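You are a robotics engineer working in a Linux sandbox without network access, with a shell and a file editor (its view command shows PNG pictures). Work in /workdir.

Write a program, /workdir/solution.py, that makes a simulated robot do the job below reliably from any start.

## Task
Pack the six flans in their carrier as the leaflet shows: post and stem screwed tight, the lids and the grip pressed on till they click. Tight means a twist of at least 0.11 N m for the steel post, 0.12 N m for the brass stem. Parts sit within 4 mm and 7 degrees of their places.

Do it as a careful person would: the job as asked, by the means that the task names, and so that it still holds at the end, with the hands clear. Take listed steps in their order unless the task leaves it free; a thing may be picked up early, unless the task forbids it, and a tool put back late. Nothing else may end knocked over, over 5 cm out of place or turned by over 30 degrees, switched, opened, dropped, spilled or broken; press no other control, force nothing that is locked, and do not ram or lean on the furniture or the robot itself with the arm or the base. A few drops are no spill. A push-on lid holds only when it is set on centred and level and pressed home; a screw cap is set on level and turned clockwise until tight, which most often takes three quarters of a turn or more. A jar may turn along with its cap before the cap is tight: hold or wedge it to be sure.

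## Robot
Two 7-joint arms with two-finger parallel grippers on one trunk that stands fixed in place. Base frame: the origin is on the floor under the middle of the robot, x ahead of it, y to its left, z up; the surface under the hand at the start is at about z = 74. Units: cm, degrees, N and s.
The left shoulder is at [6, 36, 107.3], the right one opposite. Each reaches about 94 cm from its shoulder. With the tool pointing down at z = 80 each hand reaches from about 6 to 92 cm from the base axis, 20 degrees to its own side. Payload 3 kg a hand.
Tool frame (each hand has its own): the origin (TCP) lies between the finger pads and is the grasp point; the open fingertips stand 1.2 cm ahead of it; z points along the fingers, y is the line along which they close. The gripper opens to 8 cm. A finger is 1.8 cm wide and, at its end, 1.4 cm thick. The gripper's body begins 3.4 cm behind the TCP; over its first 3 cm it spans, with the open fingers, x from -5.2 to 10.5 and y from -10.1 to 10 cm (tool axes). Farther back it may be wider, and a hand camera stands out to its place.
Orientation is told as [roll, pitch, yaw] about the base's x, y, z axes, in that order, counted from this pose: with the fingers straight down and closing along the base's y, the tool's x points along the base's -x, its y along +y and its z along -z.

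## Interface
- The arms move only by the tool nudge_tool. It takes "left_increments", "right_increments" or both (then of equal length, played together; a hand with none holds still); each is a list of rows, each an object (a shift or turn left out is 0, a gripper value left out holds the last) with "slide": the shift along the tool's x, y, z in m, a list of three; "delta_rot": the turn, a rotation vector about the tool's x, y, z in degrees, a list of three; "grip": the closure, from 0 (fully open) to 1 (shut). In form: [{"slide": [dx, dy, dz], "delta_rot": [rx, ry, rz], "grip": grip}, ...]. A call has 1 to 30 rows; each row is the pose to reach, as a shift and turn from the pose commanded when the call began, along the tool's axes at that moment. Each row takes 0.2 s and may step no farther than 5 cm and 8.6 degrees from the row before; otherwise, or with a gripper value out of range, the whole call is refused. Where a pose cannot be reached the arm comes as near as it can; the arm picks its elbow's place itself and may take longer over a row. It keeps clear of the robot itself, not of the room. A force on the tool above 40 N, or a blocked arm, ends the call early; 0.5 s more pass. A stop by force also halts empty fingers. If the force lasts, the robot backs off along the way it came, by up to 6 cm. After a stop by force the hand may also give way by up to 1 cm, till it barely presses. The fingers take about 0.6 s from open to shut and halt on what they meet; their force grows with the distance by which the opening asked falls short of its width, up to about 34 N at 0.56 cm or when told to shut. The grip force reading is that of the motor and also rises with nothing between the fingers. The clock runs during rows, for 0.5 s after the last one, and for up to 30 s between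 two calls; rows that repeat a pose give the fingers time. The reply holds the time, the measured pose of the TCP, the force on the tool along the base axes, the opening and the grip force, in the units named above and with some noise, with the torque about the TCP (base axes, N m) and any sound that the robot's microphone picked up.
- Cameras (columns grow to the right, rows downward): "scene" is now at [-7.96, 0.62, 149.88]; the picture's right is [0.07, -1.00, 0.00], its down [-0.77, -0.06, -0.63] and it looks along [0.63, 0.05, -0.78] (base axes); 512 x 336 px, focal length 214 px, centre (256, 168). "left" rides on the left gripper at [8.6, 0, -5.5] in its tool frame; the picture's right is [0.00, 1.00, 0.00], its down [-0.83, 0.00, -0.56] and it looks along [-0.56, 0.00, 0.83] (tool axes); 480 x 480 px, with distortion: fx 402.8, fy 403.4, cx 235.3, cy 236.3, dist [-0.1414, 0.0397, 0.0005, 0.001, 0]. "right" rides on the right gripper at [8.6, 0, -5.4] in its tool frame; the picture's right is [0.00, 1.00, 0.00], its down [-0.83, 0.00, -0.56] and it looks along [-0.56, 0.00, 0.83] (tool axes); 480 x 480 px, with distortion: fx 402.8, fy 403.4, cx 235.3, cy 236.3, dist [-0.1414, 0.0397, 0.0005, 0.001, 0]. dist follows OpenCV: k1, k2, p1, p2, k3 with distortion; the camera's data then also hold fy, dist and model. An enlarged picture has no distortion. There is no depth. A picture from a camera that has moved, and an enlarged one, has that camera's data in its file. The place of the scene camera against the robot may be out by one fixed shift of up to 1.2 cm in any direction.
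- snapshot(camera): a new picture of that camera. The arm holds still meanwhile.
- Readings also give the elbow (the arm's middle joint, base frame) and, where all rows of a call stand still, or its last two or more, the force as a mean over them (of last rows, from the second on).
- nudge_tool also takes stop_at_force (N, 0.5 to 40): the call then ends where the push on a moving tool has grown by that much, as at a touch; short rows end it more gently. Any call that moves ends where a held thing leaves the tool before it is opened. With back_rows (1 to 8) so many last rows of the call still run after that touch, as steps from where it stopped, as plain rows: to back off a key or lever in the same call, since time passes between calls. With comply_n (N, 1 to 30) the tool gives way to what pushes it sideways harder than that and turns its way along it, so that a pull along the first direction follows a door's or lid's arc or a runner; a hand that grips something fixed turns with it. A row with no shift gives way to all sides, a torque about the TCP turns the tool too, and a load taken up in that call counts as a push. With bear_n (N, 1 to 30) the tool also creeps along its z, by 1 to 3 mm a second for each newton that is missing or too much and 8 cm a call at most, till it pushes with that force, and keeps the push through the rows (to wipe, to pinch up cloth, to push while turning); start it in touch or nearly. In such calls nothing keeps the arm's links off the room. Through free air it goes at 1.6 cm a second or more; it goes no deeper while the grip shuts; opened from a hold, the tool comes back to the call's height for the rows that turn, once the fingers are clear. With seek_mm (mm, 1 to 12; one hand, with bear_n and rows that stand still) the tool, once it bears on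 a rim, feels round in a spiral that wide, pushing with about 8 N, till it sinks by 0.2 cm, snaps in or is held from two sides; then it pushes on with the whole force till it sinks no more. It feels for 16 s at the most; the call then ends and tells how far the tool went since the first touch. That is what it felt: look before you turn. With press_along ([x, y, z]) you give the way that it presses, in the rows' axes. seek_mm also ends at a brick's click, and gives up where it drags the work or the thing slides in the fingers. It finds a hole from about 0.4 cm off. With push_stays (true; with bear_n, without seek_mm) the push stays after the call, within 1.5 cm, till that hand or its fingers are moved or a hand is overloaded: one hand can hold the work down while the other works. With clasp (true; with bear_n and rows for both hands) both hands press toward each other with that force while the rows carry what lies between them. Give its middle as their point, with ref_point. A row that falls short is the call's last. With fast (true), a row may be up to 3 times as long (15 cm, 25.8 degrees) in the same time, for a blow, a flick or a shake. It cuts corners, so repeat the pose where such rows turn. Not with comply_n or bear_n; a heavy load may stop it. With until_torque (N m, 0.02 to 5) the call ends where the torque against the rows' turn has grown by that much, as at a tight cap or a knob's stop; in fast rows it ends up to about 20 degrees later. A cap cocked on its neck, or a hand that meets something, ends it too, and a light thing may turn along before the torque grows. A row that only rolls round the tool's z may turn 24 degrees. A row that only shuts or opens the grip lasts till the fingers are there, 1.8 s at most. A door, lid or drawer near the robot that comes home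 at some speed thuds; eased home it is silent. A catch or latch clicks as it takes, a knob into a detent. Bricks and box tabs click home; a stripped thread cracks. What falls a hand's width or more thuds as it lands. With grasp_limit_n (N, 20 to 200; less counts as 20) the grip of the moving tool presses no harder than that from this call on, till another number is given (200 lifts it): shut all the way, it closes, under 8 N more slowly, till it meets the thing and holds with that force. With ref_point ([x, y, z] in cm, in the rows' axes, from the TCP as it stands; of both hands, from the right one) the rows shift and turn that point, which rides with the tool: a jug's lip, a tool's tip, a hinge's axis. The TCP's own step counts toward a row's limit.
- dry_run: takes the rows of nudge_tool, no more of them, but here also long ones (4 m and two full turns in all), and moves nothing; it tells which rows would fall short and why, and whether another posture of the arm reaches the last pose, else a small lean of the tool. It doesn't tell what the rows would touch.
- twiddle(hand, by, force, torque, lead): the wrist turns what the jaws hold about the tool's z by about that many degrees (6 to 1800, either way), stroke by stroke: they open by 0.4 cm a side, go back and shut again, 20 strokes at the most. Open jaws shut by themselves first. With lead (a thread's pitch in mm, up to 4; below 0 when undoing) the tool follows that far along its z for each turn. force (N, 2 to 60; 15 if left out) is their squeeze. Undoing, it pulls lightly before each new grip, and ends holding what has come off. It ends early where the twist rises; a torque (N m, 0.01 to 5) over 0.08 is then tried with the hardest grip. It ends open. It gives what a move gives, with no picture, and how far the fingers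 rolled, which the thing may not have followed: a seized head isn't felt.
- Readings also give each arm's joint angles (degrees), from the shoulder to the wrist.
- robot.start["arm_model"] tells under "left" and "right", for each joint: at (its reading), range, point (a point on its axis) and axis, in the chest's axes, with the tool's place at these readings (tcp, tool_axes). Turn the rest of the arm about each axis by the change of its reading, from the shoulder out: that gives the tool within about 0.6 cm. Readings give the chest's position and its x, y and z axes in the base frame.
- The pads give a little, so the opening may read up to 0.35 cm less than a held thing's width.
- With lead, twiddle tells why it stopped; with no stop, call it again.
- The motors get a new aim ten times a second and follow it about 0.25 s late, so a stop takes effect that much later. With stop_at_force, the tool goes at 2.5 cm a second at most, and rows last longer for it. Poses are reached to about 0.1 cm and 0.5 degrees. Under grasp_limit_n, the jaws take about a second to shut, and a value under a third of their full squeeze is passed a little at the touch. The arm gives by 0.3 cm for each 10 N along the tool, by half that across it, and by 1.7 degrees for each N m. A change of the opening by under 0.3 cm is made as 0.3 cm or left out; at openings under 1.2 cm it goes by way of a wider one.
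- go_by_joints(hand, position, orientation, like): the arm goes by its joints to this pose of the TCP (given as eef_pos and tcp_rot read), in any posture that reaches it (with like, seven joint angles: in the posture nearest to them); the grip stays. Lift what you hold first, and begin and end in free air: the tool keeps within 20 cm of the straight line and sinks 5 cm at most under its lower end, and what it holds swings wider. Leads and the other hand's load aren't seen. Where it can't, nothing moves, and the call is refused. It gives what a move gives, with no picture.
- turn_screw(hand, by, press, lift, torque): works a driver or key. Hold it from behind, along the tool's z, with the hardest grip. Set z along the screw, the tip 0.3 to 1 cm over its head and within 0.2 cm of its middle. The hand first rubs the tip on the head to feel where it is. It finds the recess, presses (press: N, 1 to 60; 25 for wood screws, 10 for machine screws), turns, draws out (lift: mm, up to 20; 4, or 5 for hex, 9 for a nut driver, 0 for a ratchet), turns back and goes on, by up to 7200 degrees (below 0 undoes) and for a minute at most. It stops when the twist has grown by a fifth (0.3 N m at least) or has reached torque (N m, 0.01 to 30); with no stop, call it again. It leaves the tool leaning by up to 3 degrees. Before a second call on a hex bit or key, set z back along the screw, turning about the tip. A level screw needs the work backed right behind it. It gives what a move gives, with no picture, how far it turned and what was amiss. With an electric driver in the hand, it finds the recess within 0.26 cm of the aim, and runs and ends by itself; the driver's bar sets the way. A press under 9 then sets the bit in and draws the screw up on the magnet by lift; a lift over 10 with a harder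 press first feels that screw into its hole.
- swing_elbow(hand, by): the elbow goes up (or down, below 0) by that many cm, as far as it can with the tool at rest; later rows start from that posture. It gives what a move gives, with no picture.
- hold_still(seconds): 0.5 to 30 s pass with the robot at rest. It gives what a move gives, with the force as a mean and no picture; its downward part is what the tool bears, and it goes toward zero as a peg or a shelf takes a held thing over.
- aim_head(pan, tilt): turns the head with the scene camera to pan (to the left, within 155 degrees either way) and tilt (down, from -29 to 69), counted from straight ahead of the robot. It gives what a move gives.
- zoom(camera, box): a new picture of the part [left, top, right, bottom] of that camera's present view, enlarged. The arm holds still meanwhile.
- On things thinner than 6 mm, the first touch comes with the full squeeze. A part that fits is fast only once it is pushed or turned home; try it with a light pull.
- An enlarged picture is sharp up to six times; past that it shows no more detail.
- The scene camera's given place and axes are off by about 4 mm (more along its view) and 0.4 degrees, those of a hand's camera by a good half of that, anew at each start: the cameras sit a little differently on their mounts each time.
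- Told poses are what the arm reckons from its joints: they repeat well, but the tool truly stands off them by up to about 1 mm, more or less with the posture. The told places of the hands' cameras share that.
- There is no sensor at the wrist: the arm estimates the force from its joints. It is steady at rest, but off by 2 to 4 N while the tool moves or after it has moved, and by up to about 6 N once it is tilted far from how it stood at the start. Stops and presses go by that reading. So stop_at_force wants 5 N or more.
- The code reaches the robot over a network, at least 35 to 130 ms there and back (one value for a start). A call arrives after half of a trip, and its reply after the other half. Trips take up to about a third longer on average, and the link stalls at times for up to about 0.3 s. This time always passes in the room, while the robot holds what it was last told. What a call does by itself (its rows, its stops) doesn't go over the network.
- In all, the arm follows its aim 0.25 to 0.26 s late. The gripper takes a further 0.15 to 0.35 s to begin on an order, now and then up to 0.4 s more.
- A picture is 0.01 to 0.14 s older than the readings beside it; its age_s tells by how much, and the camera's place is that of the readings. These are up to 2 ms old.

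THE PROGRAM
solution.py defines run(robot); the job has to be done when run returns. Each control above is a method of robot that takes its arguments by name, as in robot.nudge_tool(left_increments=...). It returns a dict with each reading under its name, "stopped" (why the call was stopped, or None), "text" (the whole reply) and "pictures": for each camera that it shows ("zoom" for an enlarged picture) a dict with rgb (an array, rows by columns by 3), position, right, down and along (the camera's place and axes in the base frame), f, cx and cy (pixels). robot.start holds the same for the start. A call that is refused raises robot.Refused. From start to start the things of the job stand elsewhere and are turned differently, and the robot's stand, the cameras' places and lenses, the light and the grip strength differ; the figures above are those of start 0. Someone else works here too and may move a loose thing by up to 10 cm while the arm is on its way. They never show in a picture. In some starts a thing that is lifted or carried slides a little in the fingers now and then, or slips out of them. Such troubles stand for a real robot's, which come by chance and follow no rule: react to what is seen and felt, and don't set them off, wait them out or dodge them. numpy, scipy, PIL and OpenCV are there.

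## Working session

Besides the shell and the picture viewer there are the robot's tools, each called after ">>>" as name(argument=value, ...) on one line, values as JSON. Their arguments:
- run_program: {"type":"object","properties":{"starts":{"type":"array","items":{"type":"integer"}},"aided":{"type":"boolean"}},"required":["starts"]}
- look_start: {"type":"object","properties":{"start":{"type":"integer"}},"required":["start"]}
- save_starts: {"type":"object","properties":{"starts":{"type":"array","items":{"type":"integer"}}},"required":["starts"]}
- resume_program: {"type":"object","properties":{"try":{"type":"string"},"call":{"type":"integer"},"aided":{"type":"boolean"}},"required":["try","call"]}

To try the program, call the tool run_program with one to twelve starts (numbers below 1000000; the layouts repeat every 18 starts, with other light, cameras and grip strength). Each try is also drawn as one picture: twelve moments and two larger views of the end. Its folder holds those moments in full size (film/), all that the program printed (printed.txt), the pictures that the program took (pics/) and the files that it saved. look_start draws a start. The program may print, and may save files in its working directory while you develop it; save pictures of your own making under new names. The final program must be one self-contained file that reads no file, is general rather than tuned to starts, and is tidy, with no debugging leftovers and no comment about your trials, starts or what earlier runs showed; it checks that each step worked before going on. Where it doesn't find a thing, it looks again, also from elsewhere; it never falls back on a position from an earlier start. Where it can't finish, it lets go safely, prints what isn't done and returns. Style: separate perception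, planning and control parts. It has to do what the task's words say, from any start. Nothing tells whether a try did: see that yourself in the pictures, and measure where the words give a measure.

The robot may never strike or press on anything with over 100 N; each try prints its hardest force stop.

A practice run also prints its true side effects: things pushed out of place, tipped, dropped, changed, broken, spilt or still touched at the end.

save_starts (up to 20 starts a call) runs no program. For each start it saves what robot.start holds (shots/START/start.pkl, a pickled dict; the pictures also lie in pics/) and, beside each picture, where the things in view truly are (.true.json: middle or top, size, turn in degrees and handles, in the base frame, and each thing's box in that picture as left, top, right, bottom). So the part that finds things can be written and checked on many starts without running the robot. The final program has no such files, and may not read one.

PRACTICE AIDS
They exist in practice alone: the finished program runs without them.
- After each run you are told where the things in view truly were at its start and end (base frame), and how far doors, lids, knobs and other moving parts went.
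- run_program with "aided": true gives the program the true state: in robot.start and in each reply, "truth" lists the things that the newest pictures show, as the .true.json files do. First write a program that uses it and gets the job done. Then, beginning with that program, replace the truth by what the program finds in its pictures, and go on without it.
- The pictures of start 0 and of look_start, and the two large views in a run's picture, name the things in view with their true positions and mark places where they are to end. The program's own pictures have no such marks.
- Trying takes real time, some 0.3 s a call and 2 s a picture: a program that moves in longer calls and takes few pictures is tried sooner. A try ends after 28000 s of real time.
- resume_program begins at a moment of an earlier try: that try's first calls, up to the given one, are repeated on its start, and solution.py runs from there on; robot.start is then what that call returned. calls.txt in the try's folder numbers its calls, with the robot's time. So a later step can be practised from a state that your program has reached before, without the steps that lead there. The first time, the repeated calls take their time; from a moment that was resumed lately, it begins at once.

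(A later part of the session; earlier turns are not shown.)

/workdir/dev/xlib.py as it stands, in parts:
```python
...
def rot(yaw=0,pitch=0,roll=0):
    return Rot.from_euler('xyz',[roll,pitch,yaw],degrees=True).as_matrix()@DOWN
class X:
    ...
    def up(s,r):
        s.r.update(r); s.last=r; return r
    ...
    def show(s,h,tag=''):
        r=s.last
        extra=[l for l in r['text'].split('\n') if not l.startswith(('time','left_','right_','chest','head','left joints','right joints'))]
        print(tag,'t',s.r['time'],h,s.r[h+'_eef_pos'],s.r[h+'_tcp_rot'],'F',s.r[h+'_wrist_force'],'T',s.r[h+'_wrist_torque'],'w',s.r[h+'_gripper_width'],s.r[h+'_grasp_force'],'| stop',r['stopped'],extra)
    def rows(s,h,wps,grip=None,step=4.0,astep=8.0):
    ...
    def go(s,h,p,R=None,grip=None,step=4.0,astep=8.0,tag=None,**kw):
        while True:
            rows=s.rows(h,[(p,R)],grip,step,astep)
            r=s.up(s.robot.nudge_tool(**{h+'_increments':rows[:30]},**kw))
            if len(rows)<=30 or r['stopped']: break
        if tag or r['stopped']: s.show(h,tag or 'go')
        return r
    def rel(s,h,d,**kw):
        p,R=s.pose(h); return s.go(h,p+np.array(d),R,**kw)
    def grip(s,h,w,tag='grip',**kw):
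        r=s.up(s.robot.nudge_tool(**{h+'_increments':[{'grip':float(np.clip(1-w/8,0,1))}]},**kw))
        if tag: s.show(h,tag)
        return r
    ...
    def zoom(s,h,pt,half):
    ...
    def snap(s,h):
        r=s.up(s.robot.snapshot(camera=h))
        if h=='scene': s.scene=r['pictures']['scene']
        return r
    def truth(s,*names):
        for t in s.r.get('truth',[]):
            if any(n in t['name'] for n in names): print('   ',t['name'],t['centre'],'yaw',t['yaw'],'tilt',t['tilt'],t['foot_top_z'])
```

>>> run_program(starts=[0], aided=true)

```text
start 0: the program ran to its end; ended at 229 s after 116 calls; force stops 0; side effects: none; picture: runs/005_start0/film.png
truly, at the start (base frame, cm): flan carrier base middle [52.5, 4.3, 75.4], turned 171.0 degrees; upper flan tier middle [68.9, 29.9, 75.2], turned -79.0 degrees; filled flan mould middle [53.5, -10.5, 76.3], turned -90.0 degrees; filled flan mould middle [43.9, -39.1, 76.3], turned -36.0 degrees; filled flan mould middle [63.7, -38.5, 76.3], turned 34.0 degrees; filled flan mould middle [34.7, -3.6, 76.3], turned -173.0 degrees; filled flan mould middle [75.3, -31.6, 76.3], turned 128.0 degrees; filled flan mould middle [62.8, -17.8, 76.3], turned -30.0 degrees; steel post middle [73.6, -5.9, 79.6], turned -82.0 degrees; brass stem middle [74.5, -12.3, 78.1], turned -82.0 degrees; wooden grip middle [66.4, 3.4, 75.6], turned 94.0 degrees; white flan lid middle [53.1, 30.0, 75.1], turned -88.0 degrees; white flan lid middle [40.6, 40.2, 75.1], turned -11.0 degrees; white flan lid middle [52.9, 42.6, 75.1], turned -98.0 degrees; white flan lid middle [36.2, 14.3, 75.1], turned 139.0 degrees; white flan lid middle [66.2, 50.0, 75.1], turned -43.0 degrees
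truly, at the end (base frame, cm): flan carrier base middle [52.5, 4.3, 75.4], turned 172.0 degrees; upper flan tier middle [68.9, 29.9, 75.2], turned -79.0 degrees; filled flan mould middle [51.7, -1.5, 77.5], turned -90.0 degrees; filled flan mould middle [43.9, -39.1, 76.3], turned -36.0 degrees; filled flan mould middle [48.1, 7.7, 77.5], turned -160.0 degrees; filled flan mould middle [57.9, 6.3, 77.5], turned -32.0 degrees; steel post middle [52.5, 4.3, 80.9], turned -33.0 degrees; brass stem middle [74.5, -12.3, 78.1], turned -82.0 degrees; wooden grip middle [66.4, 3.4, 75.6], turned 94.0 degrees; white flan lid middle [51.7, -1.5, 80.4], turned -89.0 degrees; white flan lid middle [40.6, 40.2, 75.1], turned -11.0 degrees; white flan lid middle [48.1, 7.7, 80.4], turned -102.0 degrees; white flan lid middle [57.9, 6.3, 80.4], turned 137.0 degrees; white flan lid middle [66.2, 50.0, 75.1], turned -43.0 degrees; white flan lid middle [37.7, -12.7, 75.1], turned -88.0 degrees; post holder middle [74.1, -9.1, 75.0], turned -82.0 degrees
7, -1.5, 77.5] yaw -90.0 tilt 0 [75.2, 79.8]
    filled flan mould [43.9, -39.1, 76.3] yaw -36.0 tilt 0 [74.0, 78.6]
    filled flan mould [63.7, -38.5, 76.3] yaw 34.0 tilt 0 [74.0, 78.6]
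    filled flan mould [48.1, 7.7, 77.5] yaw -160.0 tilt 0 [75.2, 79.8]
    filled flan mould [75.3, -31.6, 76.3] yaw 128.0 tilt 0 [74.0, 78.6]
    filled flan mould [57.9, 6.3, 77.5] yaw -32.0 tilt 0 [75.2, 79.8]
    white flan lid [51.7, -1.5, 80.4] yaw -89.0 tilt 0 [79.2, 81.5]
    white flan lid [40.6, 40.2, 75.1] yaw -11.0 tilt 0 [74.0, 76.3]
    white flan lid [48.1, 7.7, 80.4] yaw -102.0 tilt 0 [79.2, 81.5]
    white flan lid [57.9, 6.3, 80.4] yaw 137.0 tilt 0 [79.2, 81.5]
    white flan lid [66.2, 50.0, 75.1] yaw -43.0 tilt 0 [74.0, 76.3]
above t 150.6 right [73.57, -5.91, 92.0] [0.1, 0.3, 37.9] F [-0.6, -0.5, 1.4] T [0.08, -0.05, -0.15] w 3.57 0.0 | stop None []
    steel post [73.6, -5.9, 79.6] yaw -82.0 tilt 0 [74.5, 84.8]
at t 157.1 right [73.57, -5.9, 81.53] [-0.1, -0.2, 37.9] F [-0.3, 0.0, 1.9] T [0.12, -0.06, -0.02] w 3.57 0.1 | stop None []
grip t 158.4 right [73.57, -5.91, 81.52] [-0.1, -0.2, 38.4] F [-0.3, 0.2, 1.5] T [0.06, -0.06, -0.05] w 1.6 34.4 | stop None []
lift t 160.4 right [73.67, -5.96, 91.03] [0.1, 0.1, 37.9] F [-0.9, 0.0, -1.0] T [0.04, -0.08, 0.07] w 1.6 33.9 | stop None []
    steel post [73.7, -5.9, 89.1] yaw -83.0 tilt 1 [84.0, 94.3]
over t 164.7 right [52.44, 4.29, 84.29] [0.1, 0.0, 37.9] F [-0.3, -0.2, 0.3] T [0.05, 0.01, 0.0] w 1.6 33.7 | stop None []
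    flan carrier base [52.5, 4.3, 75.4] yaw 171.0 tilt 0 [74.0, 76.8]
    steel post [52.4, 4.3, 82.4] yaw -83.0 tilt 1 [77.2, 87.6]
down t 167.2 right [52.53, 4.25, 83.13] [-0.3, 0.3, 38.4] F [-0.2, -0.4, 2.3] T [0.22, 0.01, 0.02] w 1.6 34.0 | stop stopped in row 8 (right hand): the force on the tool changed by as much as was asked; the commanded pose now lies on the row's line, as far along as the tool got ["stopped in row 8 (right hand): the force on the tool changed by as much as was asked; the commanded pose now lies on the row's line, as far along as the tool got"]
    flan carrier base [52.5, 4.3, 75.4] yaw 172.0 tilt 0 [74.0, 76.8]
    steel post [52.5, 4.3, 81.3] yaw -82.0 tilt 0 [76.1, 86.4]
tw t 228.7 right [52.55, 4.27, 82.85] [-0.6, 0.1, -92.8] F [0.7, 0.6, 1.4] T [-0.02, 0.1, 0.1] w 2.62 0.0 | stop None ['fingers rolled: 1030.0', 'strokes: 7']
    flan carrier base [52.5, 4.3, 75.4] yaw 172.0 tilt 0 [74.0, 76.8]
    steel post [52.5, 4.3, 80.9] yaw -33.0 tilt 0 [75.8, 86.1]
```

```bash
cd /workdir; cat $(ls -d runs/* | tail -1)/printed.txt
```

```text
above t 4.0 right [53.51, -10.5, 84.03] [0.0, 0.0, 0.0] F [-0.8, 0.7, 2.1] T [-0.05, 0.05, 0.03] w 8.02 0.0 | stop None []
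at t 6.8 right [53.5, -10.51, 77.6] [0.0, 0.0, -0.1] F [0.2, -0.5, 2.2] T [0.04, 0.04, 0.06] w 8.02 0.1 | stop None []
grip t 8.6 right [53.5, -10.51, 77.6] [0.0, 0.0, -0.1] F [0.0, -0.6, 2.8] T [0.04, 0.04, 0.05] w 5.62 20.6 | stop None []
lift t 10.3 right [53.48, -10.56, 84.98] [0.0, 0.0, 0.1] F [0.3, 0.0, -0.7] T [0.17, 0.06, -0.01] w 5.62 20.2 | stop None []
over t 13.8 right [51.62, -1.34, 80.53] [0.1, -0.1, -0.1] F [0.1, 0.4, 0.1] T [0.02, 0.0, 0.09] w 5.62 20.8 | stop None []
    flan carrier base [52.5, 4.3, 75.4] yaw 171.0 tilt 0 [74.0, 76.8]
    filled flan mould [51.6, -1.3, 79.2] yaw -90.0 tilt 0 [76.9, 81.5]
    filled flan mould [43.9, -39.1, 76.3] yaw -36.0 tilt 0 [74.0, 78.6]
    filled flan mould [63.7, -38.5, 76.3] yaw 34.0 tilt 0 [74.0, 78.6]
    filled flan mould [34.7, -3.6, 76.3] yaw -173.0 tilt 0 [74.0, 78.6]
    filled flan mould [75.3, -31.6, 76.3] yaw 128.0 tilt 0 [74.0, 78.6]
    filled flan mould [62.8, -17.8, 76.3] yaw -30.0 tilt 0 [74.0, 78.6]
down t 16.2 right [51.65, -1.31, 78.79] [0.0, 0.4, -0.1] F [-0.6, -0.4, 2.0] T [-0.04, 0.03, -0.03] w 5.62 20.3 | stop stopped in row 8 (right hand): the force on the tool changed by as much as was asked; the commanded pose now lies on the row's line, as far along as the tool got ["stopped in row 8 (right hand): the force on the tool changed by as much as was asked; the commanded pose now lies on the row's line, as far along as the tool got"]
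grip t 17.4 right [51.64, -1.32, 78.79] [0.0, 0.4, -0.1] F [-0.3, 0.0, 1.7] T [-0.05, 0.04, -0.03] w 6.99 0.0 | stop None []
up t 19.1 right [51.52, -1.37, 88.03] [0.1, -0.2, -0.1] F [1.0, -0.3, 1.3] T [0.12, 0.2, -0.08] w 6.99 0.0 | stop None []
    flan carrier base [52.5, 4.3, 75.4] yaw 171.0 tilt 0 [74.0, 76.8]
    filled flan mould [51.6, -1.3, 77.5] yaw -90.0 tilt 0 [75.2, 79.8]
    filled flan mould [43.9, -39.1, 76.3] yaw -36.0 tilt 0 [74.0, 78.6]
    filled flan mould [63.7, -38.5, 76.3] yaw 34.0 tilt 0 [74.0, 78.6]
    filled flan mould [34.7, -3.6, 76.3] yaw -173.0 tilt 0 [74.0, 78.6]
    filled flan mould [75.3, -31.6, 76.3] yaw 128.0 tilt 0 [74.0, 78.6]
    filled flan mould [62.8, -17.8, 76.3] yaw -30.0 tilt 0 [74.0, 78.6]
above t 21.9 right [62.76, -17.82, 84.04] [-0.1, -0.1, 0.2] F [-0.1, -0.5, 1.5] T [0.07, 0.11, 0.09] w 8.02 0.1 | stop None []
at t 24.4 right [62.86, -17.85, 77.57] [-0.2, 0.1, 0.2] F [-0.2, -0.1, 0.5] T [-0.01, 0.02, -0.08] w 8.02 0.1 | stop None []
grip t 26.2 right [62.86, -17.84, 77.56] [-0.1, 0.1, 0.2] F [-0.1, -0.2, 0.4] T [0.01, 0.04, -0.08] w 5.55 20.3 | stop None []
lift t 27.9 right [62.75, -17.9, 85.01] [-0.1, 0.1, 0.1] F [0.5, 0.9, -1.0] T [0.02, -0.06, -0.09] w 5.55 20.9 | stop None []
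over t 32.6 right [57.77, 6.37, 80.52] [0.3, 0.4, 0.4] F [0.8, 0.4, 0.9] T [-0.07, 0.12, 0.04] w 5.55 20.7 | stop None []
    flan carrier base [52.5, 4.3, 75.4] yaw 171.0 tilt 0 [74.0, 76.8]
    filled flan mould [51.6, -1.3, 77.5] yaw -90.0 tilt 0 [75.2, 79.8]
    filled flan mould [43.9, -39.1, 76.3] yaw -36.0 tilt 0 [74.0, 78.6]
    filled flan mould [63.7, -38.5, 76.3] yaw 34.0 tilt 0 [74.0, 78.6]
    filled flan mould [34.7, -3.6, 76.3] yaw -173.0 tilt 0 [74.0, 78.6]
    filled flan mould [75.3, -31.6, 76.3] yaw 128.0 tilt 0 [74.0, 78.6]
    filled flan mould [57.7, 6.4, 79.2] yaw -30.0 tilt 0 [76.9, 81.6]
down t 35.0 right [57.94, 6.29, 78.76] [0.0, 0.0, -0.1] F [-0.2, 0.8, 2.0] T [-0.08, 0.0, 0.1] w 5.55 20.3 | stop stopped in row 8 (right hand): the force on the tool changed by as much as was asked; the commanded pose now lies on the row's line, as far along as the tool got ["stopped in row 8 (right hand): the force on the tool changed by as much as was asked; the commanded pose now lies on the row's line, as far along as the tool got"]
grip t 36.3 right [57.85, 6.27, 78.75] [0.0, 0.0, -0.1] F [-0.1, 0.9, 2.7] T [-0.05, -0.03, 0.01] w 7.07 0.1 | stop None []
up t 37.9 right [57.82, 6.3, 87.95] [0.0, 0.1, -0.1] F [-0.5, 1.1, 0.6] T [-0.08, -0.06, -0.04] w 7.07 0.1 | stop None []
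    flan carrier base [52.5, 4.3, 75.4] yaw 171.0 tilt 0 [74.0, 76.8]
    filled flan mould [51.6, -1.3, 77.5] yaw -90.0 tilt 0 [75.2, 79.8]
    filled flan mould [43.9, -39.1, 76.3] yaw -36.0 tilt 0 [74.0, 78.6]
    filled flan mould [63.7, -38.5, 76.3] yaw 34.0 tilt 0 [74.0, 78.6]
    filled flan mould [34.7, -3.6, 76.3] yaw -173.0 tilt 0 [74.0, 78.6]
    filled flan mould [75.3, -31.6, 76.3] yaw 128.0 tilt 0 [74.0, 78.6]
    filled flan mould [57.8, 6.3, 77.5] yaw -30.0 tilt 0 [75.2, 79.8]
above t 40.9 right [34.64, -3.53, 84.01] [0.0, 0.1, -0.1] F [0.2, -0.4, 1.1] T [0.09, 0.13, 0.0] w 8.02 0.0 | stop None []
at t 43.4 right [34.78, -3.67, 77.59] [-0.1, -0.1, 0.2] F [-0.6, 0.0, 2.2] T [0.08, -0.08, -0.08] w 8.02 0.0 | stop None []
grip t 45.2 right [34.77, -3.66, 77.6] [-0.1, -0.1, 0.2] F [-1.5, 0.9, 2.5] T [0.05, -0.11, 0.07] w 5.55 20.5 | stop None []
lift t 46.9 right [34.61, -3.53, 85.03] [-0.1, -0.1, -0.2] F [0.0, -1.0, -1.7] T [0.21, -0.14, -0.11] w 5.55 19.6 | stop None []
over t 51.2 right [48.12, 7.86, 80.57] [0.0, 0.0, -0.3] F [-0.5, 0.9, 0.9] T [-0.01, -0.02, -0.07] w 5.55 20.0 | stop None []
    flan carrier base [52.5, 4.3, 75.4] yaw 171.0 tilt 0 [74.0, 76.8]
    filled flan mould [51.6, -1.3, 77.5] yaw -90.0 tilt 0 [75.2, 79.8]
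    filled flan mould [43.9, -39.1, 76.3] yaw -36.0 tilt 0 [74.0, 78.6]
    filled flan mould [63.7, -38.5, 76.3] yaw 34.0 tilt 0 [74.0, 78.6]
    filled flan mould [48.0, 7.9, 79.2] yaw -173.0 tilt 0 [76.9, 81.6]
    filled flan mould [75.3, -31.6, 76.3] yaw 128.0 tilt 0 [74.0, 78.6]
    filled flan mould [57.8, 6.3, 77.5] yaw -30.0 tilt 0 [75.2, 79.8]
down t 53.5 right [48.08, 7.88, 78.78] [0.0, -0.1, -0.3] F [-0.2, 0.0, 2.2] T [0.03, -0.01, -0.09] w 5.55 20.4 | stop stopped in row 8 (right hand): the force on the tool changed by as much as was asked; the commanded pose now lies on the row's line, as far along as the tool got ["stopped in row 8 (right hand): the force on the tool changed by as much as was asked; the commanded pose now lies on the row's line, as far along as the tool got"]
grip t 54.6 right [48.08, 7.88, 78.78] [-0.1, 0.0, -0.3] F [-0.1, 0.5, 2.0] T [0.02, 0.01, -0.08] w 6.95 0.0 | stop None []
up t 56.2 right [48.01, 7.87, 88.07] [0.0, -0.1, 0.2] F [-0.9, -0.5, 0.2] T [0.09, -0.11, -0.04] w 6.95 0.1 | stop None []
    flan carrier base [52.5, 4.3, 75.4] yaw 171.0 tilt 0 [74.0, 76.8]
    filled flan mould [51.6, -1.3, 77.5] yaw -90.0 tilt 0 [75.2, 79.8]
    filled flan mould [43.9, -39.1, 76.3] yaw -36.0 tilt 0 [74.0, 78.6]
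    filled flan mould [63.7, -38.5, 76.3] yaw 34.0 tilt 0 [74.0, 78.6]
    filled flan mould [48.0, 7.9, 77.5] yaw -173.0 tilt 0 [75.2, 79.8]
    filled flan mould [75.3, -31.6, 76.3] yaw 128.0 tilt 0 [74.0, 78.6]
    filled flan mould [57.8, 6.3, 77.5] yaw -30.0 tilt 0 [75.2, 79.8]
above t 62.6 left [53.11, 29.98, 81.91] [0.0, 0.0, 0.0] F [1.7, 3.3, -1.1] T [-0.17, 0.3, 0.01] w 3.99 0.0 | stop None []
at t 65.1 left [53.12, 30.08, 76.27] [0.0, 0.0, 0.0] F [0.1, -1.0, -0.7] T [0.25, 0.08, 0.0] w 3.99 0.1 | stop None []
grip t 66.3 left [53.12, 30.08, 76.27] [0.0, 0.0, 0.0] F [0.1, -1.1, -0.6] T [0.27, 0.07, 0.0] w 1.48 34.3 | stop None []
lift t 68.1 left [53.06, 30.02, 84.96] [0.0, 0.1, 0.1] F [-1.3, -0.4, -1.3] T [0.05, -0.04, -0.21] w 1.48 34.5 | stop None []
over t 72.8 left [51.61, -1.33, 82.48] [0.1, -0.1, 0.2] F [0.9, -1.2, 1.2] T [0.42, 0.07, 0.04] w 1.48 34.2 | stop None []
    filled flan mould [51.6, -1.3, 77.5] yaw -90.0 tilt 0 [75.2, 79.8]
    filled flan mould [43.9, -39.1, 76.3] yaw -36.0 tilt 0 [74.0, 78.6]
    filled flan mould [63.7, -38.5, 76.3] yaw 34.0 tilt 0 [74.0, 78.6]
    filled flan mould [48.0, 7.9, 77.5] yaw -173.0 tilt 0 [75.2, 79.8]
    filled flan mould [75.3, -31.6, 76.3] yaw 128.0 tilt 0 [74.0, 78.6]
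    filled flan mould [57.8, 6.3, 77.5] yaw -30.0 tilt 0 [75.2, 79.8]
    white flan lid [51.6, -1.4, 81.4] yaw -88.0 tilt 0 [80.2, 82.5]
    white flan lid [40.6, 40.2, 75.1] yaw -11.0 tilt 0 [74.0, 76.3]
    white flan lid [52.9, 42.6, 75.1] yaw -98.0 tilt 0 [74.0, 76.3]
    white flan lid [36.2, 14.3, 75.1] yaw 139.0 tilt 0 [74.0, 76.3]
    white flan lid [66.2, 50.0, 75.1] yaw -43.0 tilt 0 [74.0, 76.3]
down t 74.9 left [51.66, -1.35, 81.59] [0.1, -0.1, -0.3] F [0.3, 0.1, 2.3] T [0.11, 0.07, 0.11] w 1.48 33.9 | stop stopped in row 6 (left hand): the force on the tool changed by as much as was asked; the commanded pose now lies on the row's line, as far along as the tool got ["stopped in row 6 (left hand): the force on the tool changed by as much as was asked; the commanded pose now lies on the row's line, as far along as the tool got"]
    white flan lid [51.6, -1.4, 80.5] yaw -89.0 tilt 0 [79.3, 81.6]
    white flan lid [40.6, 40.2, 75.1] yaw -11.0 tilt 0 [74.0, 76.3]
    white flan lid [52.9, 42.6, 75.1] yaw -98.0 tilt 0 [74.0, 76.3]
    white flan lid [36.2, 14.3, 75.1] yaw 139.0 tilt 0 [74.0, 76.3]
    white flan lid [66.2, 50.0, 75.1] yaw -43.0 tilt 0 [74.0, 76.3]
push t 76.1 left [51.67, -1.36, 81.58] [0.1, -0.1, -0.3] F [0.2, 0.2, 4.2] T [0.11, 0.06, 0.11] w 1.48 34.1 | stop None []
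    white flan lid [51.6, -1.4, 80.5] yaw -89.0 tilt 0 [79.3, 81.6]
    white flan lid [40.6, 40.2, 75.1] yaw -11.0 tilt 0 [74.0, 76.3]
    white flan lid [52.9, 42.6, 75.1] yaw -98.0 tilt 0 [74.0, 76.3]
    white flan lid [36.2, 14.3, 75.1] yaw 139.0 tilt 0 [74.0, 76.3]
    white flan lid [66.2, 50.0, 75.1] yaw -43.0 tilt 0 [74.0, 76.3]
push t 77.4 left [51.69, -1.38, 81.57] [0.1, -0.1, -0.3] F [-0.1, 0.2, 6.3] T [0.14, 0.08, 0.11] w 1.48 33.8 | stop None []
    white flan lid [51.6, -1.4, 80.5] yaw -89.0 tilt 0 [79.3, 81.6]
    white flan lid [40.6, 40.2, 75.1] yaw -11.0 tilt 0 [74.0, 76.3]
    white flan lid [52.9, 42.6, 75.1] yaw -98.0 tilt 0 [74.0, 76.3]
    white flan lid [36.2, 14.3, 75.1] yaw 139.0 tilt 0 [74.0, 76.3]
    white flan lid [66.2, 50.0, 75.1] yaw -43.0 tilt 0 [74.0, 76.3]
push t 78.6 left [51.71, -1.36, 81.57] [0.0, -0.1, -0.3] F [-0.6, -0.2, 8.2] T [0.12, 0.1, 0.11] w 1.48 34.1 | stop None []
    white flan lid [51.7, -1.4, 80.5] yaw -89.0 tilt 0 [79.3, 81.6]
    white flan lid [40.6, 40.2, 75.1] yaw -11.0 tilt 0 [74.0, 76.3]
    white flan lid [52.9, 42.6, 75.1] yaw -98.0 tilt 0 [74.0, 76.3]
    white flan lid [36.2, 14.3, 75.1] yaw 139.0 tilt 0 [74.0, 76.3]
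    white flan lid [66.2, 50.0, 75.1] yaw -43.0 tilt 0 [74.0, 76.3]
push t 79.8 left [51.73, -1.41, 81.56] [0.1, -0.1, -0.3] F [-1.5, 1.6, 10.4] T [0.12, 0.14, 0.1] w 1.48 34.0 | stop None []
    white flan lid [51.7, -1.5, 80.5] yaw -89.0 tilt 0 [79.3, 81.6]
    white flan lid [40.6, 40.2, 75.1] yaw -11.0 tilt 0 [74.0, 76.3]
    white flan lid [52.9, 42.6, 75.1] yaw -98.0 tilt 0 [74.0, 76.3]
    white flan lid [36.2, 14.3, 75.1] yaw 139.0 tilt 0 [74.0, 76.3]
    white flan lid [66.2, 50.0, 75.1] yaw -43.0 tilt 0 [74.0, 76.3]
push t 81.0 left [51.71, -1.41, 81.55] [0.0, -0.2, -0.3] F [0.1, 0.3, 11.9] T [0.13, 0.11, 0.11] w 1.48 34.1 | stop None []
    white flan lid [51.7, -1.5, 80.5] yaw -89.0 tilt 0 [79.3, 81.6]
    white flan lid [40.6, 40.2, 75.1] yaw -11.0 tilt 0 [74.0, 76.3]
    white flan lid [52.9, 42.6, 75.1] yaw -98.0 tilt 0 [74.0, 76.3]
    white flan lid [36.2, 14.3, 75.1] yaw 139.0 tilt 0 [74.0, 76.3]
    white flan lid [66.2, 50.0, 75.1] yaw -43.0 tilt 0 [74.0, 76.3]
push t 82.3 left [51.74, -1.41, 81.55] [0.0, -0.2, -0.3] F [-2.1, 0.9, 14.3] T [0.14, 0.13, 0.12] w 1.48 33.9 | stop None []
    white flan lid [51.7, -1.5, 80.5] yaw -89.0 tilt 0 [79.3, 81.6]
    white flan lid [40.6, 40.2, 75.1] yaw -11.0 tilt 0 [74.0, 76.3]
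    white flan lid [52.9, 42.6, 75.1] yaw -98.0 tilt 0 [74.0, 76.3]
    white flan lid [36.2, 14.3, 75.1] yaw 139.0 tilt 0 [74.0, 76.3]
    white flan lid [66.2, 50.0, 75.1] yaw -43.0 tilt 0 [74.0, 76.3]
push t 83.5 left [51.74, -1.42, 81.54] [0.0, -0.3, -0.3] F [-1.1, 1.0, 16.1] T [0.18, 0.12, 0.13] w 1.48 33.5 | stop None []
    white flan lid [51.7, -1.5, 80.4] yaw -89.0 tilt 0 [79.3, 81.6]
    white flan lid [40.6, 40.2, 75.1] yaw -11.0 tilt 0 [74.0, 76.3]
    white flan lid [52.9, 42.6, 75.1] yaw -98.0 tilt 0 [74.0, 76.3]
    white flan lid [36.2, 14.3, 75.1] yaw 139.0 tilt 0 [74.0, 76.3]
    white flan lid [66.2, 50.0, 75.1] yaw -43.0 tilt 0 [74.0, 76.3]
push t 84.8 left [51.75, -1.44, 81.53] [0.0, -0.3, -0.3] F [-1.3, 1.4, 18.1] T [0.14, 0.1, 0.11] w 1.48 33.8 | stop None []
    white flan lid [51.7, -1.5, 80.4] yaw -89.0 tilt 0 [79.3, 81.6]
    white flan lid [40.6, 40.2, 75.1] yaw -11.0 tilt 0 [74.0, 76.3]
    white flan lid [52.9, 42.6, 75.1] yaw -98.0 tilt 0 [74.0, 76.3]
    white flan lid [36.2, 14.3, 75.1] yaw 139.0 tilt 0 [74.0, 76.3]
    white flan lid [66.2, 50.0, 75.1] yaw -43.0 tilt 0 [74.0, 76.3]
push t 86.0 left [51.72, -1.41, 81.44] [0.0, -0.3, -0.3] F [-1.7, 2.0, 18.9] T [0.25, 0.22, 0.08] w 1.48 34.1 | stop None ['heard: snap']
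    white flan lid [51.7, -1.5, 80.3] yaw -89.0 tilt 0 [79.2, 81.5]
    white flan lid [40.6, 40.2, 75.1] yaw -11.0 tilt 0 [74.0, 76.3]
    white flan lid [52.9, 42.6, 75.1] yaw -98.0 tilt 0 [74.0, 76.3]
    white flan lid [36.2, 14.3, 75.1] yaw 139.0 tilt 0 [74.0, 76.3]
    white flan lid [66.2, 50.0, 75.1] yaw -43.0 tilt 0 [74.0, 76.3]
grip t 88.1 left [51.71, -1.4, 81.45] [0.1, -0.1, -0.3] F [2.0, 0.3, 1.1] T [0.09, 0.26, 0.07] w 3.99 0.2 | stop None []
up t 89.5 left [51.55, -1.26, 87.19] [0.0, 0.3, 0.2] F [0.3, 0.6, -1.1] T [-0.1, 0.22, -0.11] w 3.99 0.2 | stop None []
    flan carrier base [52.5, 4.3, 75.4] yaw 171.0 tilt 0 [74.0, 76.8]
    filled flan mould [51.7, -1.5, 77.5] yaw -90.0 tilt 0 [75.2, 79.8]
    filled flan mould [43.9, -39.1, 76.3] yaw -36.0 tilt 0 [74.0, 78.6]
    filled flan mould [63.7, -38.5, 76.3] yaw 34.0 tilt 0 [74.0, 78.6]
    filled flan mould [48.0, 7.9, 77.5] yaw -173.0 tilt 0 [75.2, 79.8]
    filled flan mould [75.3, -31.6, 76.3] yaw 128.0 tilt 0 [74.0, 78.6]
    filled flan mould [57.8, 6.3, 77.5] yaw -30.0 tilt 0 [75.2, 79.8]
    white flan lid [51.7, -1.5, 80.4] yaw -89.0 tilt 0 [79.2, 81.5]
    white flan lid [40.6, 40.2, 75.1] yaw -11.0 tilt 0 [74.0, 76.3]
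    white flan lid [52.9, 42.6, 75.1] yaw -98.0 tilt 0 [74.0, 76.3]
    white flan lid [36.2, 14.3, 75.1] yaw 139.0 tilt 0 [74.0, 76.3]
    white flan lid [66.2, 50.0, 75.1] yaw -43.0 tilt 0 [74.0, 76.3]
above t 94.0 left [36.2, 14.25, 82.06] [-0.3, 0.0, -0.3] F [1.6, 1.4, -0.9] T [0.12, 0.16, 0.06] w 3.99 0.1 | stop None []
at t 96.3 left [36.26, 14.21, 76.25] [0.4, 0.0, 0.1] F [2.1, 1.3, 0.1] T [-0.02, 0.29, -0.06] w 3.99 0.1 | stop None []
grip t 97.5 left [36.26, 14.21, 76.25] [0.4, -0.1, 0.1] F [1.9, 1.3, 0.1] T [-0.02, 0.26, -0.07] w 1.48 34.0 | stop None []
lift t 99.5 left [36.09, 14.33, 85.06] [-0.1, -0.1, 0.0] F [1.0, 0.6, -1.7] T [0.06, 0.21, -0.37] w 1.48 34.2 | stop None []
over t 103.4 left [57.79, 6.32, 82.48] [0.1, 0.1, 0.0] F [-0.8, -0.6, 0.7] T [0.19, -0.09, 0.09] w 1.48 33.7 | stop None []
    filled flan mould [51.7, -1.5, 77.5] yaw -90.0 tilt 0 [75.2, 79.8]
    filled flan mould [43.9, -39.1, 76.3] yaw -36.0 tilt 0 [74.0, 78.6]
    filled flan mould [63.7, -38.5, 76.3] yaw 34.0 tilt 0 [74.0, 78.6]
    filled flan mould [48.0, 7.9, 77.5] yaw -173.0 tilt 0 [75.2, 79.8]
    filled flan mould [75.3, -31.6, 76.3] yaw 128.0 tilt 0 [74.0, 78.6]
    filled flan mould [57.8, 6.3, 77.5] yaw -30.0 tilt 0 [75.2, 79.8]
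    white flan lid [51.7, -1.5, 80.4] yaw -89.0 tilt 0 [79.2, 81.5]
    white flan lid [40.6, 40.2, 75.1] yaw -11.0 tilt 0 [74.0, 76.3]
    white flan lid [52.9, 42.6, 75.1] yaw -98.0 tilt 0 [74.0, 76.3]
    white flan lid [57.7, 6.3, 81.4] yaw 139.0 tilt 0 [80.2, 82.5]
    white flan lid [66.2, 50.0, 75.1] yaw -43.0 tilt 0 [74.0, 76.3]
down t 105.8 left [57.8, 6.32, 81.59] [0.1, 0.1, 0.0] F [-1.4, -0.4, -0.2] T [0.15, -0.2, 0.06] w 1.48 33.6 | stop stopped in row 8 (left hand): the force on the tool changed by as much as was asked; the commanded pose now lies on the row's line, as far along as the tool got ["stopped in row 8 (left hand): the force on the tool changed by as much as was asked; the commanded pose now lies on the row's line, as far along as the tool got"]
    white flan lid [51.7, -1.5, 80.4] yaw -89.0 tilt 0 [79.2, 81.5]
    white flan lid [40.6, 40.2, 75.1] yaw -11.0 tilt 0 [74.0, 76.3]
    white flan lid [52.9, 42.6, 75.1] yaw -98.0 tilt 0 [74.0, 76.3]
    white flan lid [57.7, 6.3, 80.5] yaw 139.0 tilt 0 [79.3, 81.7]
    white flan lid [66.2, 50.0, 75.1] yaw -43.0 tilt 0 [74.0, 76.3]
still t 109.4 left [58.06, 6.32, 81.31] [-0.2, -0.4, 0.1] F [-5.9, 5.8, 28.4] T [0.17, -0.01, 0.1] w 1.48 34.3 | stop None ['heard: snap']
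    white flan lid [51.8, -1.4, 80.6] yaw -89.0 tilt 2 [79.3, 81.8]
    white flan lid [40.6, 40.2, 75.1] yaw -11.0 tilt 0 [74.0, 76.3]
    white flan lid [52.9, 42.6, 75.1] yaw -98.0 tilt 0 [74.0, 76.3]
    white flan lid [58.0, 6.3, 80.3] yaw 138.0 tilt 2 [79.0, 81.6]
    white flan lid [66.2, 50.0, 75.1] yaw -43.0 tilt 0 [74.0, 76.3]
grip t 111.5 left [58.05, 6.35, 81.42] [-0.1, -0.4, 0.1] F [-1.6, 0.1, -1.0] T [0.13, -0.05, -0.12] w 3.99 0.0 | stop None []
up t 113.0 left [57.57, 6.3, 86.46] [-0.2, 0.1, 0.1] F [0.1, 1.8, -0.5] T [-0.01, 0.18, -0.12] w 3.99 0.1 | stop None []
    flan carrier base [52.5, 4.3, 75.4] yaw 171.0 tilt 0 [74.0, 76.8]
    filled flan mould [51.7, -1.5, 77.5] yaw -90.0 tilt 0 [75.2, 79.8]
    filled flan mould [43.9, -39.1, 76.3] yaw -36.0 tilt 0 [74.0, 78.6]
    filled flan mould [63.7, -38.5, 76.3] yaw 34.0 tilt 0 [74.0, 78.6]
    filled flan mould [48.0, 7.9, 77.5] yaw -173.0 tilt 0 [75.2, 79.8]
    filled flan mould [75.3, -31.6, 76.3] yaw 128.0 tilt 0 [74.0, 78.6]
    filled flan mould [57.9, 6.3, 77.5] yaw -32.0 tilt 0 [75.2, 79.8]
    white flan lid [51.7, -1.5, 80.4] yaw -89.0 tilt 0 [79.2, 81.5]
    white flan lid [40.6, 40.2, 75.1] yaw -11.0 tilt 0 [74.0, 76.3]
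    white flan lid [52.9, 42.6, 75.1] yaw -98.0 tilt 0 [74.0, 76.3]
    white flan lid [57.9, 6.3, 80.4] yaw 137.0 tilt 0 [79.2, 81.5]
    white flan lid [66.2, 50.0, 75.1] yaw -43.0 tilt 0 [74.0, 76.3]
above t 116.8 left [52.87, 42.59, 81.9] [0.3, 0.2, -0.2] F [-0.1, 1.1, -1.4] T [-0.01, 0.07, -0.09] w 3.99 0.0 | stop None []
at t 119.1 left [52.89, 42.64, 76.33] [-0.2, 0.0, 0.3] F [0.7, 0.3, 0.7] T [0.19, 0.15, -0.08] w 3.99 0.0 | stop None []
grip t 120.3 left [52.89, 42.63, 76.34] [-0.2, -0.5, 0.2] F [1.2, 0.2, 0.0] T [0.19, 0.19, -0.09] w 1.44 33.8 | stop None []
lift t 122.1 left [52.88, 42.56, 84.98] [0.3, 0.4, -0.2] F [-0.6, -1.5, -0.1] T [0.24, 0.07, -0.15] w 1.44 34.2 | stop None []
over t 127.0 left [48.03, 7.89, 82.5] [0.1, 0.3, 0.0] F [3.0, -1.6, -0.7] T [0.14, 0.41, -0.03] w 1.44 33.9 | stop None []
    filled flan mould [51.7, -1.5, 77.5] yaw -90.0 tilt 0 [75.2, 79.8]
    filled flan mould [43.9, -39.1, 76.3] yaw -36.0 tilt 0 [74.0, 78.6]
    filled flan mould [63.7, -38.5, 76.3] yaw 34.0 tilt 0 [74.0, 78.6]
    filled flan mould [48.0, 7.9, 77.5] yaw -173.0 tilt 0 [75.2, 79.8]
    filled flan mould [75.3, -31.6, 76.3] yaw 128.0 tilt 0 [74.0, 78.6]
    filled flan mould [57.9, 6.3, 77.5] yaw -32.0 tilt 0 [75.2, 79.8]
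    white flan lid [51.7, -1.5, 80.4] yaw -89.0 tilt 0 [79.2, 81.5]
    white flan lid [40.6, 40.2, 75.1] yaw -11.0 tilt 0 [74.0, 76.3]
    white flan lid [48.0, 7.9, 81.3] yaw -100.0 tilt 1 [80.1, 82.5]
    white flan lid [57.9, 6.3, 80.4] yaw 137.0 tilt 0 [79.2, 81.5]
    white flan lid [66.2, 50.0, 75.1] yaw -43.0 tilt 0 [74.0, 76.3]
down t 129.2 left [48.17, 7.87, 81.7] [0.1, 0.3, 0.0] F [2.6, -0.3, 1.6] T [-0.02, 0.42, 0.04] w 1.44 34.0 | stop stopped in row 7 (left hand): the force on the tool changed by as much as was asked; the commanded pose now lies on the row's line, as far along as the tool got ["stopped in row 7 (left hand): the force on the tool changed by as much as was asked; the commanded pose now lies on the row's line, as far along as the tool got"]
    white flan lid [51.7, -1.5, 80.4] yaw -89.0 tilt 0 [79.2, 81.5]
    white flan lid [40.6, 40.2, 75.1] yaw -11.0 tilt 0 [74.0, 76.3]
    white flan lid [48.2, 7.8, 80.5] yaw -100.0 tilt 1 [79.3, 81.7]
    white flan lid [57.9, 6.3, 80.4] yaw 137.0 tilt 0 [79.2, 81.5]
    white flan lid [66.2, 50.0, 75.1] yaw -43.0 tilt 0 [74.0, 76.3]
still t 142.3 left [48.1, 7.73, 81.55] [0.3, -0.6, 0.2] F [0.5, 1.1, -0.9] T [0.1, 0.33, -0.17] w 1.44 34.5 | stop stopped in row 15 (left hand): it sank and bears again, or is held from two sides; the commanded pose is now the measured one ['the left tool went since the first touch: [-0.06, -0.11, -0.11]', 'heard: snap', 'stopped in row 15 (left hand): it sank and bears again, or is held from two sides; the commanded pose is now the measured one']
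    white flan lid [51.7, -1.5, 80.4] yaw -89.0 tilt 0 [79.2, 81.5]
    white flan lid [40.6, 40.2, 75.1] yaw -11.0 tilt 0 [74.0, 76.3]
    white flan lid [48.1, 7.7, 80.4] yaw -102.0 tilt 0 [79.2, 81.5]
    white flan lid [57.9, 6.3, 80.4] yaw 137.0 tilt 0 [79.2, 81.5]
    white flan lid [66.2, 50.0, 75.1] yaw -43.0 tilt 0 [74.0, 76.3]
grip t 143.7 left [48.12, 7.71, 81.59] [0.3, -0.6, 0.2] F [-0.1, 1.5, -0.2] T [0.04, 0.26, -0.17] w 3.95 0.0 | stop None []
up t 145.2 left [48.06, 7.86, 87.98] [0.2, -0.3, 0.2] F [1.0, -0.6, -0.2] T [0.14, 0.4, -0.19] w 3.95 0.0 | stop None []
    flan carrier base [52.5, 4.3, 75.4] yaw 171.0 tilt 0 [74.0, 76.8]
    filled flan mould [51.7, -1.5, 77.5] yaw -90.0 tilt 0 [75.2, 79.8]
    filled flan mould [43.9, -39.1, 76.3] yaw -36.0 tilt 0 [74.0, 78.6]
    filled flan mould [63.7, -38.5, 76.3] yaw 34.0 tilt 0 [74.0, 78.6]
    filled flan mould [48.1, 7.7, 77.5] yaw -160.0 tilt 0 [75.2, 79.8]
    filled flan mould [75.3, -31.6, 76.3] yaw 128.0 tilt 0 [74.0, 78.6]
    filled flan mould [57.9, 6.3, 77.5] yaw -32.0 tilt 0 [75.2, 79.8]
    white flan lid [51.7, -1.5, 80.4] yaw -89.0 tilt 0 [79.2, 81.5]
    white flan lid [40.6, 40.2, 75.1] yaw -11.0 tilt 0 [74.0, 76.3]
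    white flan lid [48.1, 7.7, 80.4] yaw -102.0 tilt 0 [79.2, 81.5]
    white flan lid [57.9, 6.3, 80.4] yaw 137.0 tilt 0 [79.2, 81.5]
    white flan lid [66.2, 50.0, 75.1] yaw -43.0 tilt 0 [74.0, 76.3]
above t 150.6 right [73.57, -5.91, 92.0] [0.1, 0.3, 37.9] F [-0.6, -0.5, 1.4] T [0.08, -0.05, -0.15] w 3.57 0.0 | stop None []
    steel post [73.6, -5.9, 79.6] yaw -82.0 tilt 0 [74.5, 84.8]
at t 157.1 right [73.57, -5.9, 81.53] [-0.1, -0.2, 37.9] F [-0.3, 0.0, 1.9] T [0.12, -0.06, -0.02] w 3.57 0.1 | stop None []
grip t 158.4 right [73.57, -5.91, 81.52] [-0.1, -0.2, 38.4] F [-0.3, 0.2, 1.5] T [0.06, -0.06, -0.05] w 1.6 34.4 | stop None []
lift t 160.4 right [73.67, -5.96, 91.03] [0.1, 0.1, 37.9] F [-0.9, 0.0, -1.0] T [0.04, -0.08, 0.07] w 1.6 33.9 | stop None []
    steel post [73.7, -5.9, 89.1] yaw -83.0 tilt 1 [84.0, 94.3]
over t 164.7 right [52.44, 4.29, 84.29] [0.1, 0.0, 37.9] F [-0.3, -0.2, 0.3] T [0.05, 0.01, 0.0] w 1.6 33.7 | stop None []
    flan carrier base [52.5, 4.3, 75.4] yaw 171.0 tilt 0 [74.0, 76.8]
    steel post [52.4, 4.3, 82.4] yaw -83.0 tilt 1 [77.2, 87.6]
down t 167.2 right [52.53, 4.25, 83.13] [-0.3, 0.3, 38.4] F [-0.2, -0.4, 2.3] T [0.22, 0.01, 0.02] w 1.6 34.0 | stop stopped in row 8 (right hand): the force on the tool changed by as much as was asked; the commanded pose now lies on the row's line, as far along as the tool got ["stopped in row 8 (right hand): the force on the tool changed by as much as was asked; the commanded pose now lies on the row's line, as far along as the tool got"]
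    flan carrier base [52.5, 4.3, 75.4] yaw 172.0 tilt 0 [74.0, 76.8]
    steel post [52.5, 4.3, 81.3] yaw -82.0 tilt 0 [76.1, 86.4]
tw t 228.7 right [52.55, 4.27, 82.85] [-0.6, 0.1, -92.8] F [0.7, 0.6, 1.4] T [-0.02, 0.1, 0.1] w 2.62 0.0 | stop None ['fingers rolled: 1030.0', 'strokes: 7']
    flan carrier base [52.5, 4.3, 75.4] yaw 172.0 tilt 0 [74.0, 76.8]
    steel post [52.5, 4.3, 80.9] yaw -33.0 tilt 0 [75.8, 86.1]
```

```bash
cd /workdir; python3 - <<'E'
import re
s=open('dev/xlib.py').read()
s=s.replace("'| stop',r['stopped'],extra)","'|',[e[:150] for e in extra])")
s=s.replace("if any(n in t['name'] for n in names):","if any(n in t['name'] for n in names) and (t['foot_top_z'][0]>74.6 or 'base' in t['name']):")
open('dev/xlib.py','w').write(s)
E
cat > dev/e3.py <<'E'
B=np.array([52.5,4.3])
def ring(k):
    a=np.radians(261+120*k); return B+5.7*np.array([np.cos(a),np.sin(a)])
def P(xy,z): return np.array([xy[0],xy[1],z])
def run(robot):
    x=X(robot); h='right'
    for i in range(2):
        r=x.up(robot.twiddle(hand=h,by=1800,force=20,torque=0.16,lead=1.25)); x.show(h,'tw'); print(r['stopped'])
        x.truth('post','base')
        if r['stopped']: break
    print(x.r["right joints allow a turn about the tool's z of"])
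    x.grip(h,0,grasp_limit_n=200)
    for i in range(14):
        x.up(robot.nudge_tool(right_increments=[{'delta_rot':[0,0,1.0]}]*3)); x.show(h,'turn'); x.truth('post','base')
    x.grip(h,3.5)
    x.rel(h,[0,0,10]); x.snap(h)
    x.go(h,[50,-15,92],rot(90,0))
    x.go(h,[52,-14,90],rot(90,-40))
    x.go(h,[52,-14,79],rot(90,-40),step=1.5,stop_at_force=6)
    x.snap(h);x.zoom(h,P(B,76),10)
    x.go(h,[52,-14,90],rot(90,-40))
E
cat dev/xlib.py dev/e3.py > solution.py; tail -3 runs/005_start0/calls.txt
```

```text
114 167.2 s nudge_tool
115 228.7 s twiddle
116 228.8 s snapshot
```

>>> resume_program(try="005_start0", call=116, aided=true)

```text
start 0: the program crashed; ended at 273 s after 1 calls; force stops 0; side effects: none; picture: runs/006_start0/film.png
truly, at the start (base frame, cm): flan carrier base middle [52.5, 4.3, 75.4], turned 171.0 degrees; upper flan tier middle [68.9, 29.9, 75.2], turned -79.0 degrees; filled flan mould middle [53.5, -10.5, 76.3], turned -90.0 degrees; filled flan mould middle [43.9, -39.1, 76.3], turned -36.0 degrees; filled flan mould middle [63.7, -38.5, 76.3], turned 34.0 degrees; filled flan mould middle [34.7, -3.6, 76.3], turned -173.0 degrees; filled flan mould middle [75.3, -31.6, 76.3], turned 128.0 degrees; filled flan mould middle [62.8, -17.8, 76.3], turned -30.0 degrees; steel post middle [73.6, -5.9, 79.6], turned -82.0 degrees; brass stem middle [74.5, -12.3, 78.1], turned -82.0 degrees; wooden grip middle [66.4, 3.4, 75.6], turned 94.0 degrees; white flan lid middle [53.1, 30.0, 75.1], turned -88.0 degrees; white flan lid middle [40.6, 40.2, 75.1], turned -11.0 degrees; white flan lid middle [52.9, 42.6, 75.1], turned -98.0 degrees; white flan lid middle [36.2, 14.3, 75.1], turned 139.0 degrees; white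 flan lid middle [66.2, 50.0, 75.1], turned -43.0 degrees
truly, at the end (base frame, cm): flan carrier base middle [52.5, 4.3, 75.4], turned 172.0 degrees; upper flan tier middle [68.9, 29.9, 75.2], turned -79.0 degrees; filled flan mould middle [51.7, -1.5, 77.5], turned -90.0 degrees; filled flan mould middle [43.9, -39.1, 76.3], turned -36.0 degrees; filled flan mould middle [63.7, -38.5, 76.3], turned 34.0 degrees; filled flan mould middle [48.1, 7.7, 77.5], turned -160.0 degrees; filled flan mould middle [75.3, -31.6, 76.3], turned 128.0 degrees; filled flan mould middle [57.9, 6.3, 77.5], turned -32.0 degrees; steel post middle [52.5, 4.3, 80.8], turned -77.0 degrees; wooden grip middle [66.4, 3.4, 75.6], turned 94.0 degrees; white flan lid middle [51.7, -1.5, 80.4], turned -89.0 degrees; white flan lid middle [40.6, 40.2, 75.1], turned -11.0 degrees; white flan lid middle [48.1, 7.7, 80.4], turned -102.0 degrees; white flan lid middle [57.9, 6.3, 80.4], turned 137.0 degrees; white flan lid middle [66.2, 50.0, 75.1], turned -43.0 degrees; white flan lid middle [37.7, -12.7, 75.1], turned -88.0 degrees
tw t 272.9 right [52.57, 4.2, 82.82] [0.3, 0.0, 103.3] F [0.1, -0.7, 1.3] T [0.04, 0.09, 0.06] w 2.62 0.0 | ['fingers rolled: 389.0', 'strokes: 5', 'stopped: the twist at the wrist rose to the torque asked for']
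the twist at the wrist rose to the torque asked for
    flan carrier base [52.5, 4.3, 75.4] yaw 172.0 tilt 0 [74.0, 76.8]
    steel post [52.5, 4.3, 80.8] yaw -77.0 tilt 0 [75.6, 85.9]
Traceback (most recent call last):
  File "solution.py", line 77, in run
    print(x.r["right joints allow a turn about the tool's z of"])
          ~~~^^^^^^^^^^^^^^^^^^^^^^^^^^^^^^^^^^^^^^^^^^^^^^^^^^^
KeyError: "right joints allow a turn about the tool's z of"
```

```bash
cd /workdir; cat $(ls -d runs/* | tail -1)/printed.txt
```

```text
tw t 272.9 right [52.57, 4.2, 82.82] [0.3, 0.0, 103.3] F [0.1, -0.7, 1.3] T [0.04, 0.09, 0.06] w 2.62 0.0 | ['fingers rolled: 389.0', 'strokes: 5', 'stopped: the twist at the wrist rose to the torque asked for']
the twist at the wrist rose to the torque asked for
    flan carrier base [52.5, 4.3, 75.4] yaw 172.0 tilt 0 [74.0, 76.8]
    steel post [52.5, 4.3, 80.8] yaw -77.0 tilt 0 [75.6, 85.9]
Traceback (most recent call last):
  File "solution.py", line 77, in run
    print(x.r["right joints allow a turn about the tool's z of"])
          ~~~^^^^^^^^^^^^^^^^^^^^^^^^^^^^^^^^^^^^^^^^^^^^^^^^^^^
KeyError: "right joints allow a turn about the tool's z of"
```

```bash
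cd /workdir; sed -i '/joints allow/d' dev/e3.py; sed -i 's/for i in range(14):/for i in range(12):/; s/\[0,0,1.0\]/[0,0,1.5]/' dev/e3.py; cat >> dev/e3.py <<'E'
    x.go(h,[52,-20,95],rot(45,0))
    x.go(h,[50,-35,100],rot())
    h='left'; m=(68.9,29.9)
    x.go(h,P(m,88),rot(),grip=0.45)
    x.go(h,P(m,82),rot(),tag='above')
    x.go(h,P(m,75.8),rot(),step=1.5)
    x.go(h,P(m,75.8),rot(),tag='at')
    x.grip(h,0,grasp_limit_n=200)
    x.go(h,P(m,90),rot(),step=1.5,tag='lift')
    x.snap(h); x.truth('tier')
    R=rot(11)
    x.go(h,P(B,90),R,step=2.5)
    x.go(h,P(B,88.5),R,step=1)
    x.go(h,P(B,88.2),R,tag='over')
    x.snap(h); x.truth('tier','post')
    x.go(h,P(B,83.5),R,step=0.3,stop_at_force=6,tag='down')
    x.truth('tier','post')
    x.grip(h,4)
    x.go(h,P(B,92),R,step=2,tag='up')
    x.snap(h); x.truth('tier','post')
E
cat dev/xlib.py dev/e3.py > solution.py
```

```text
(no output)
```

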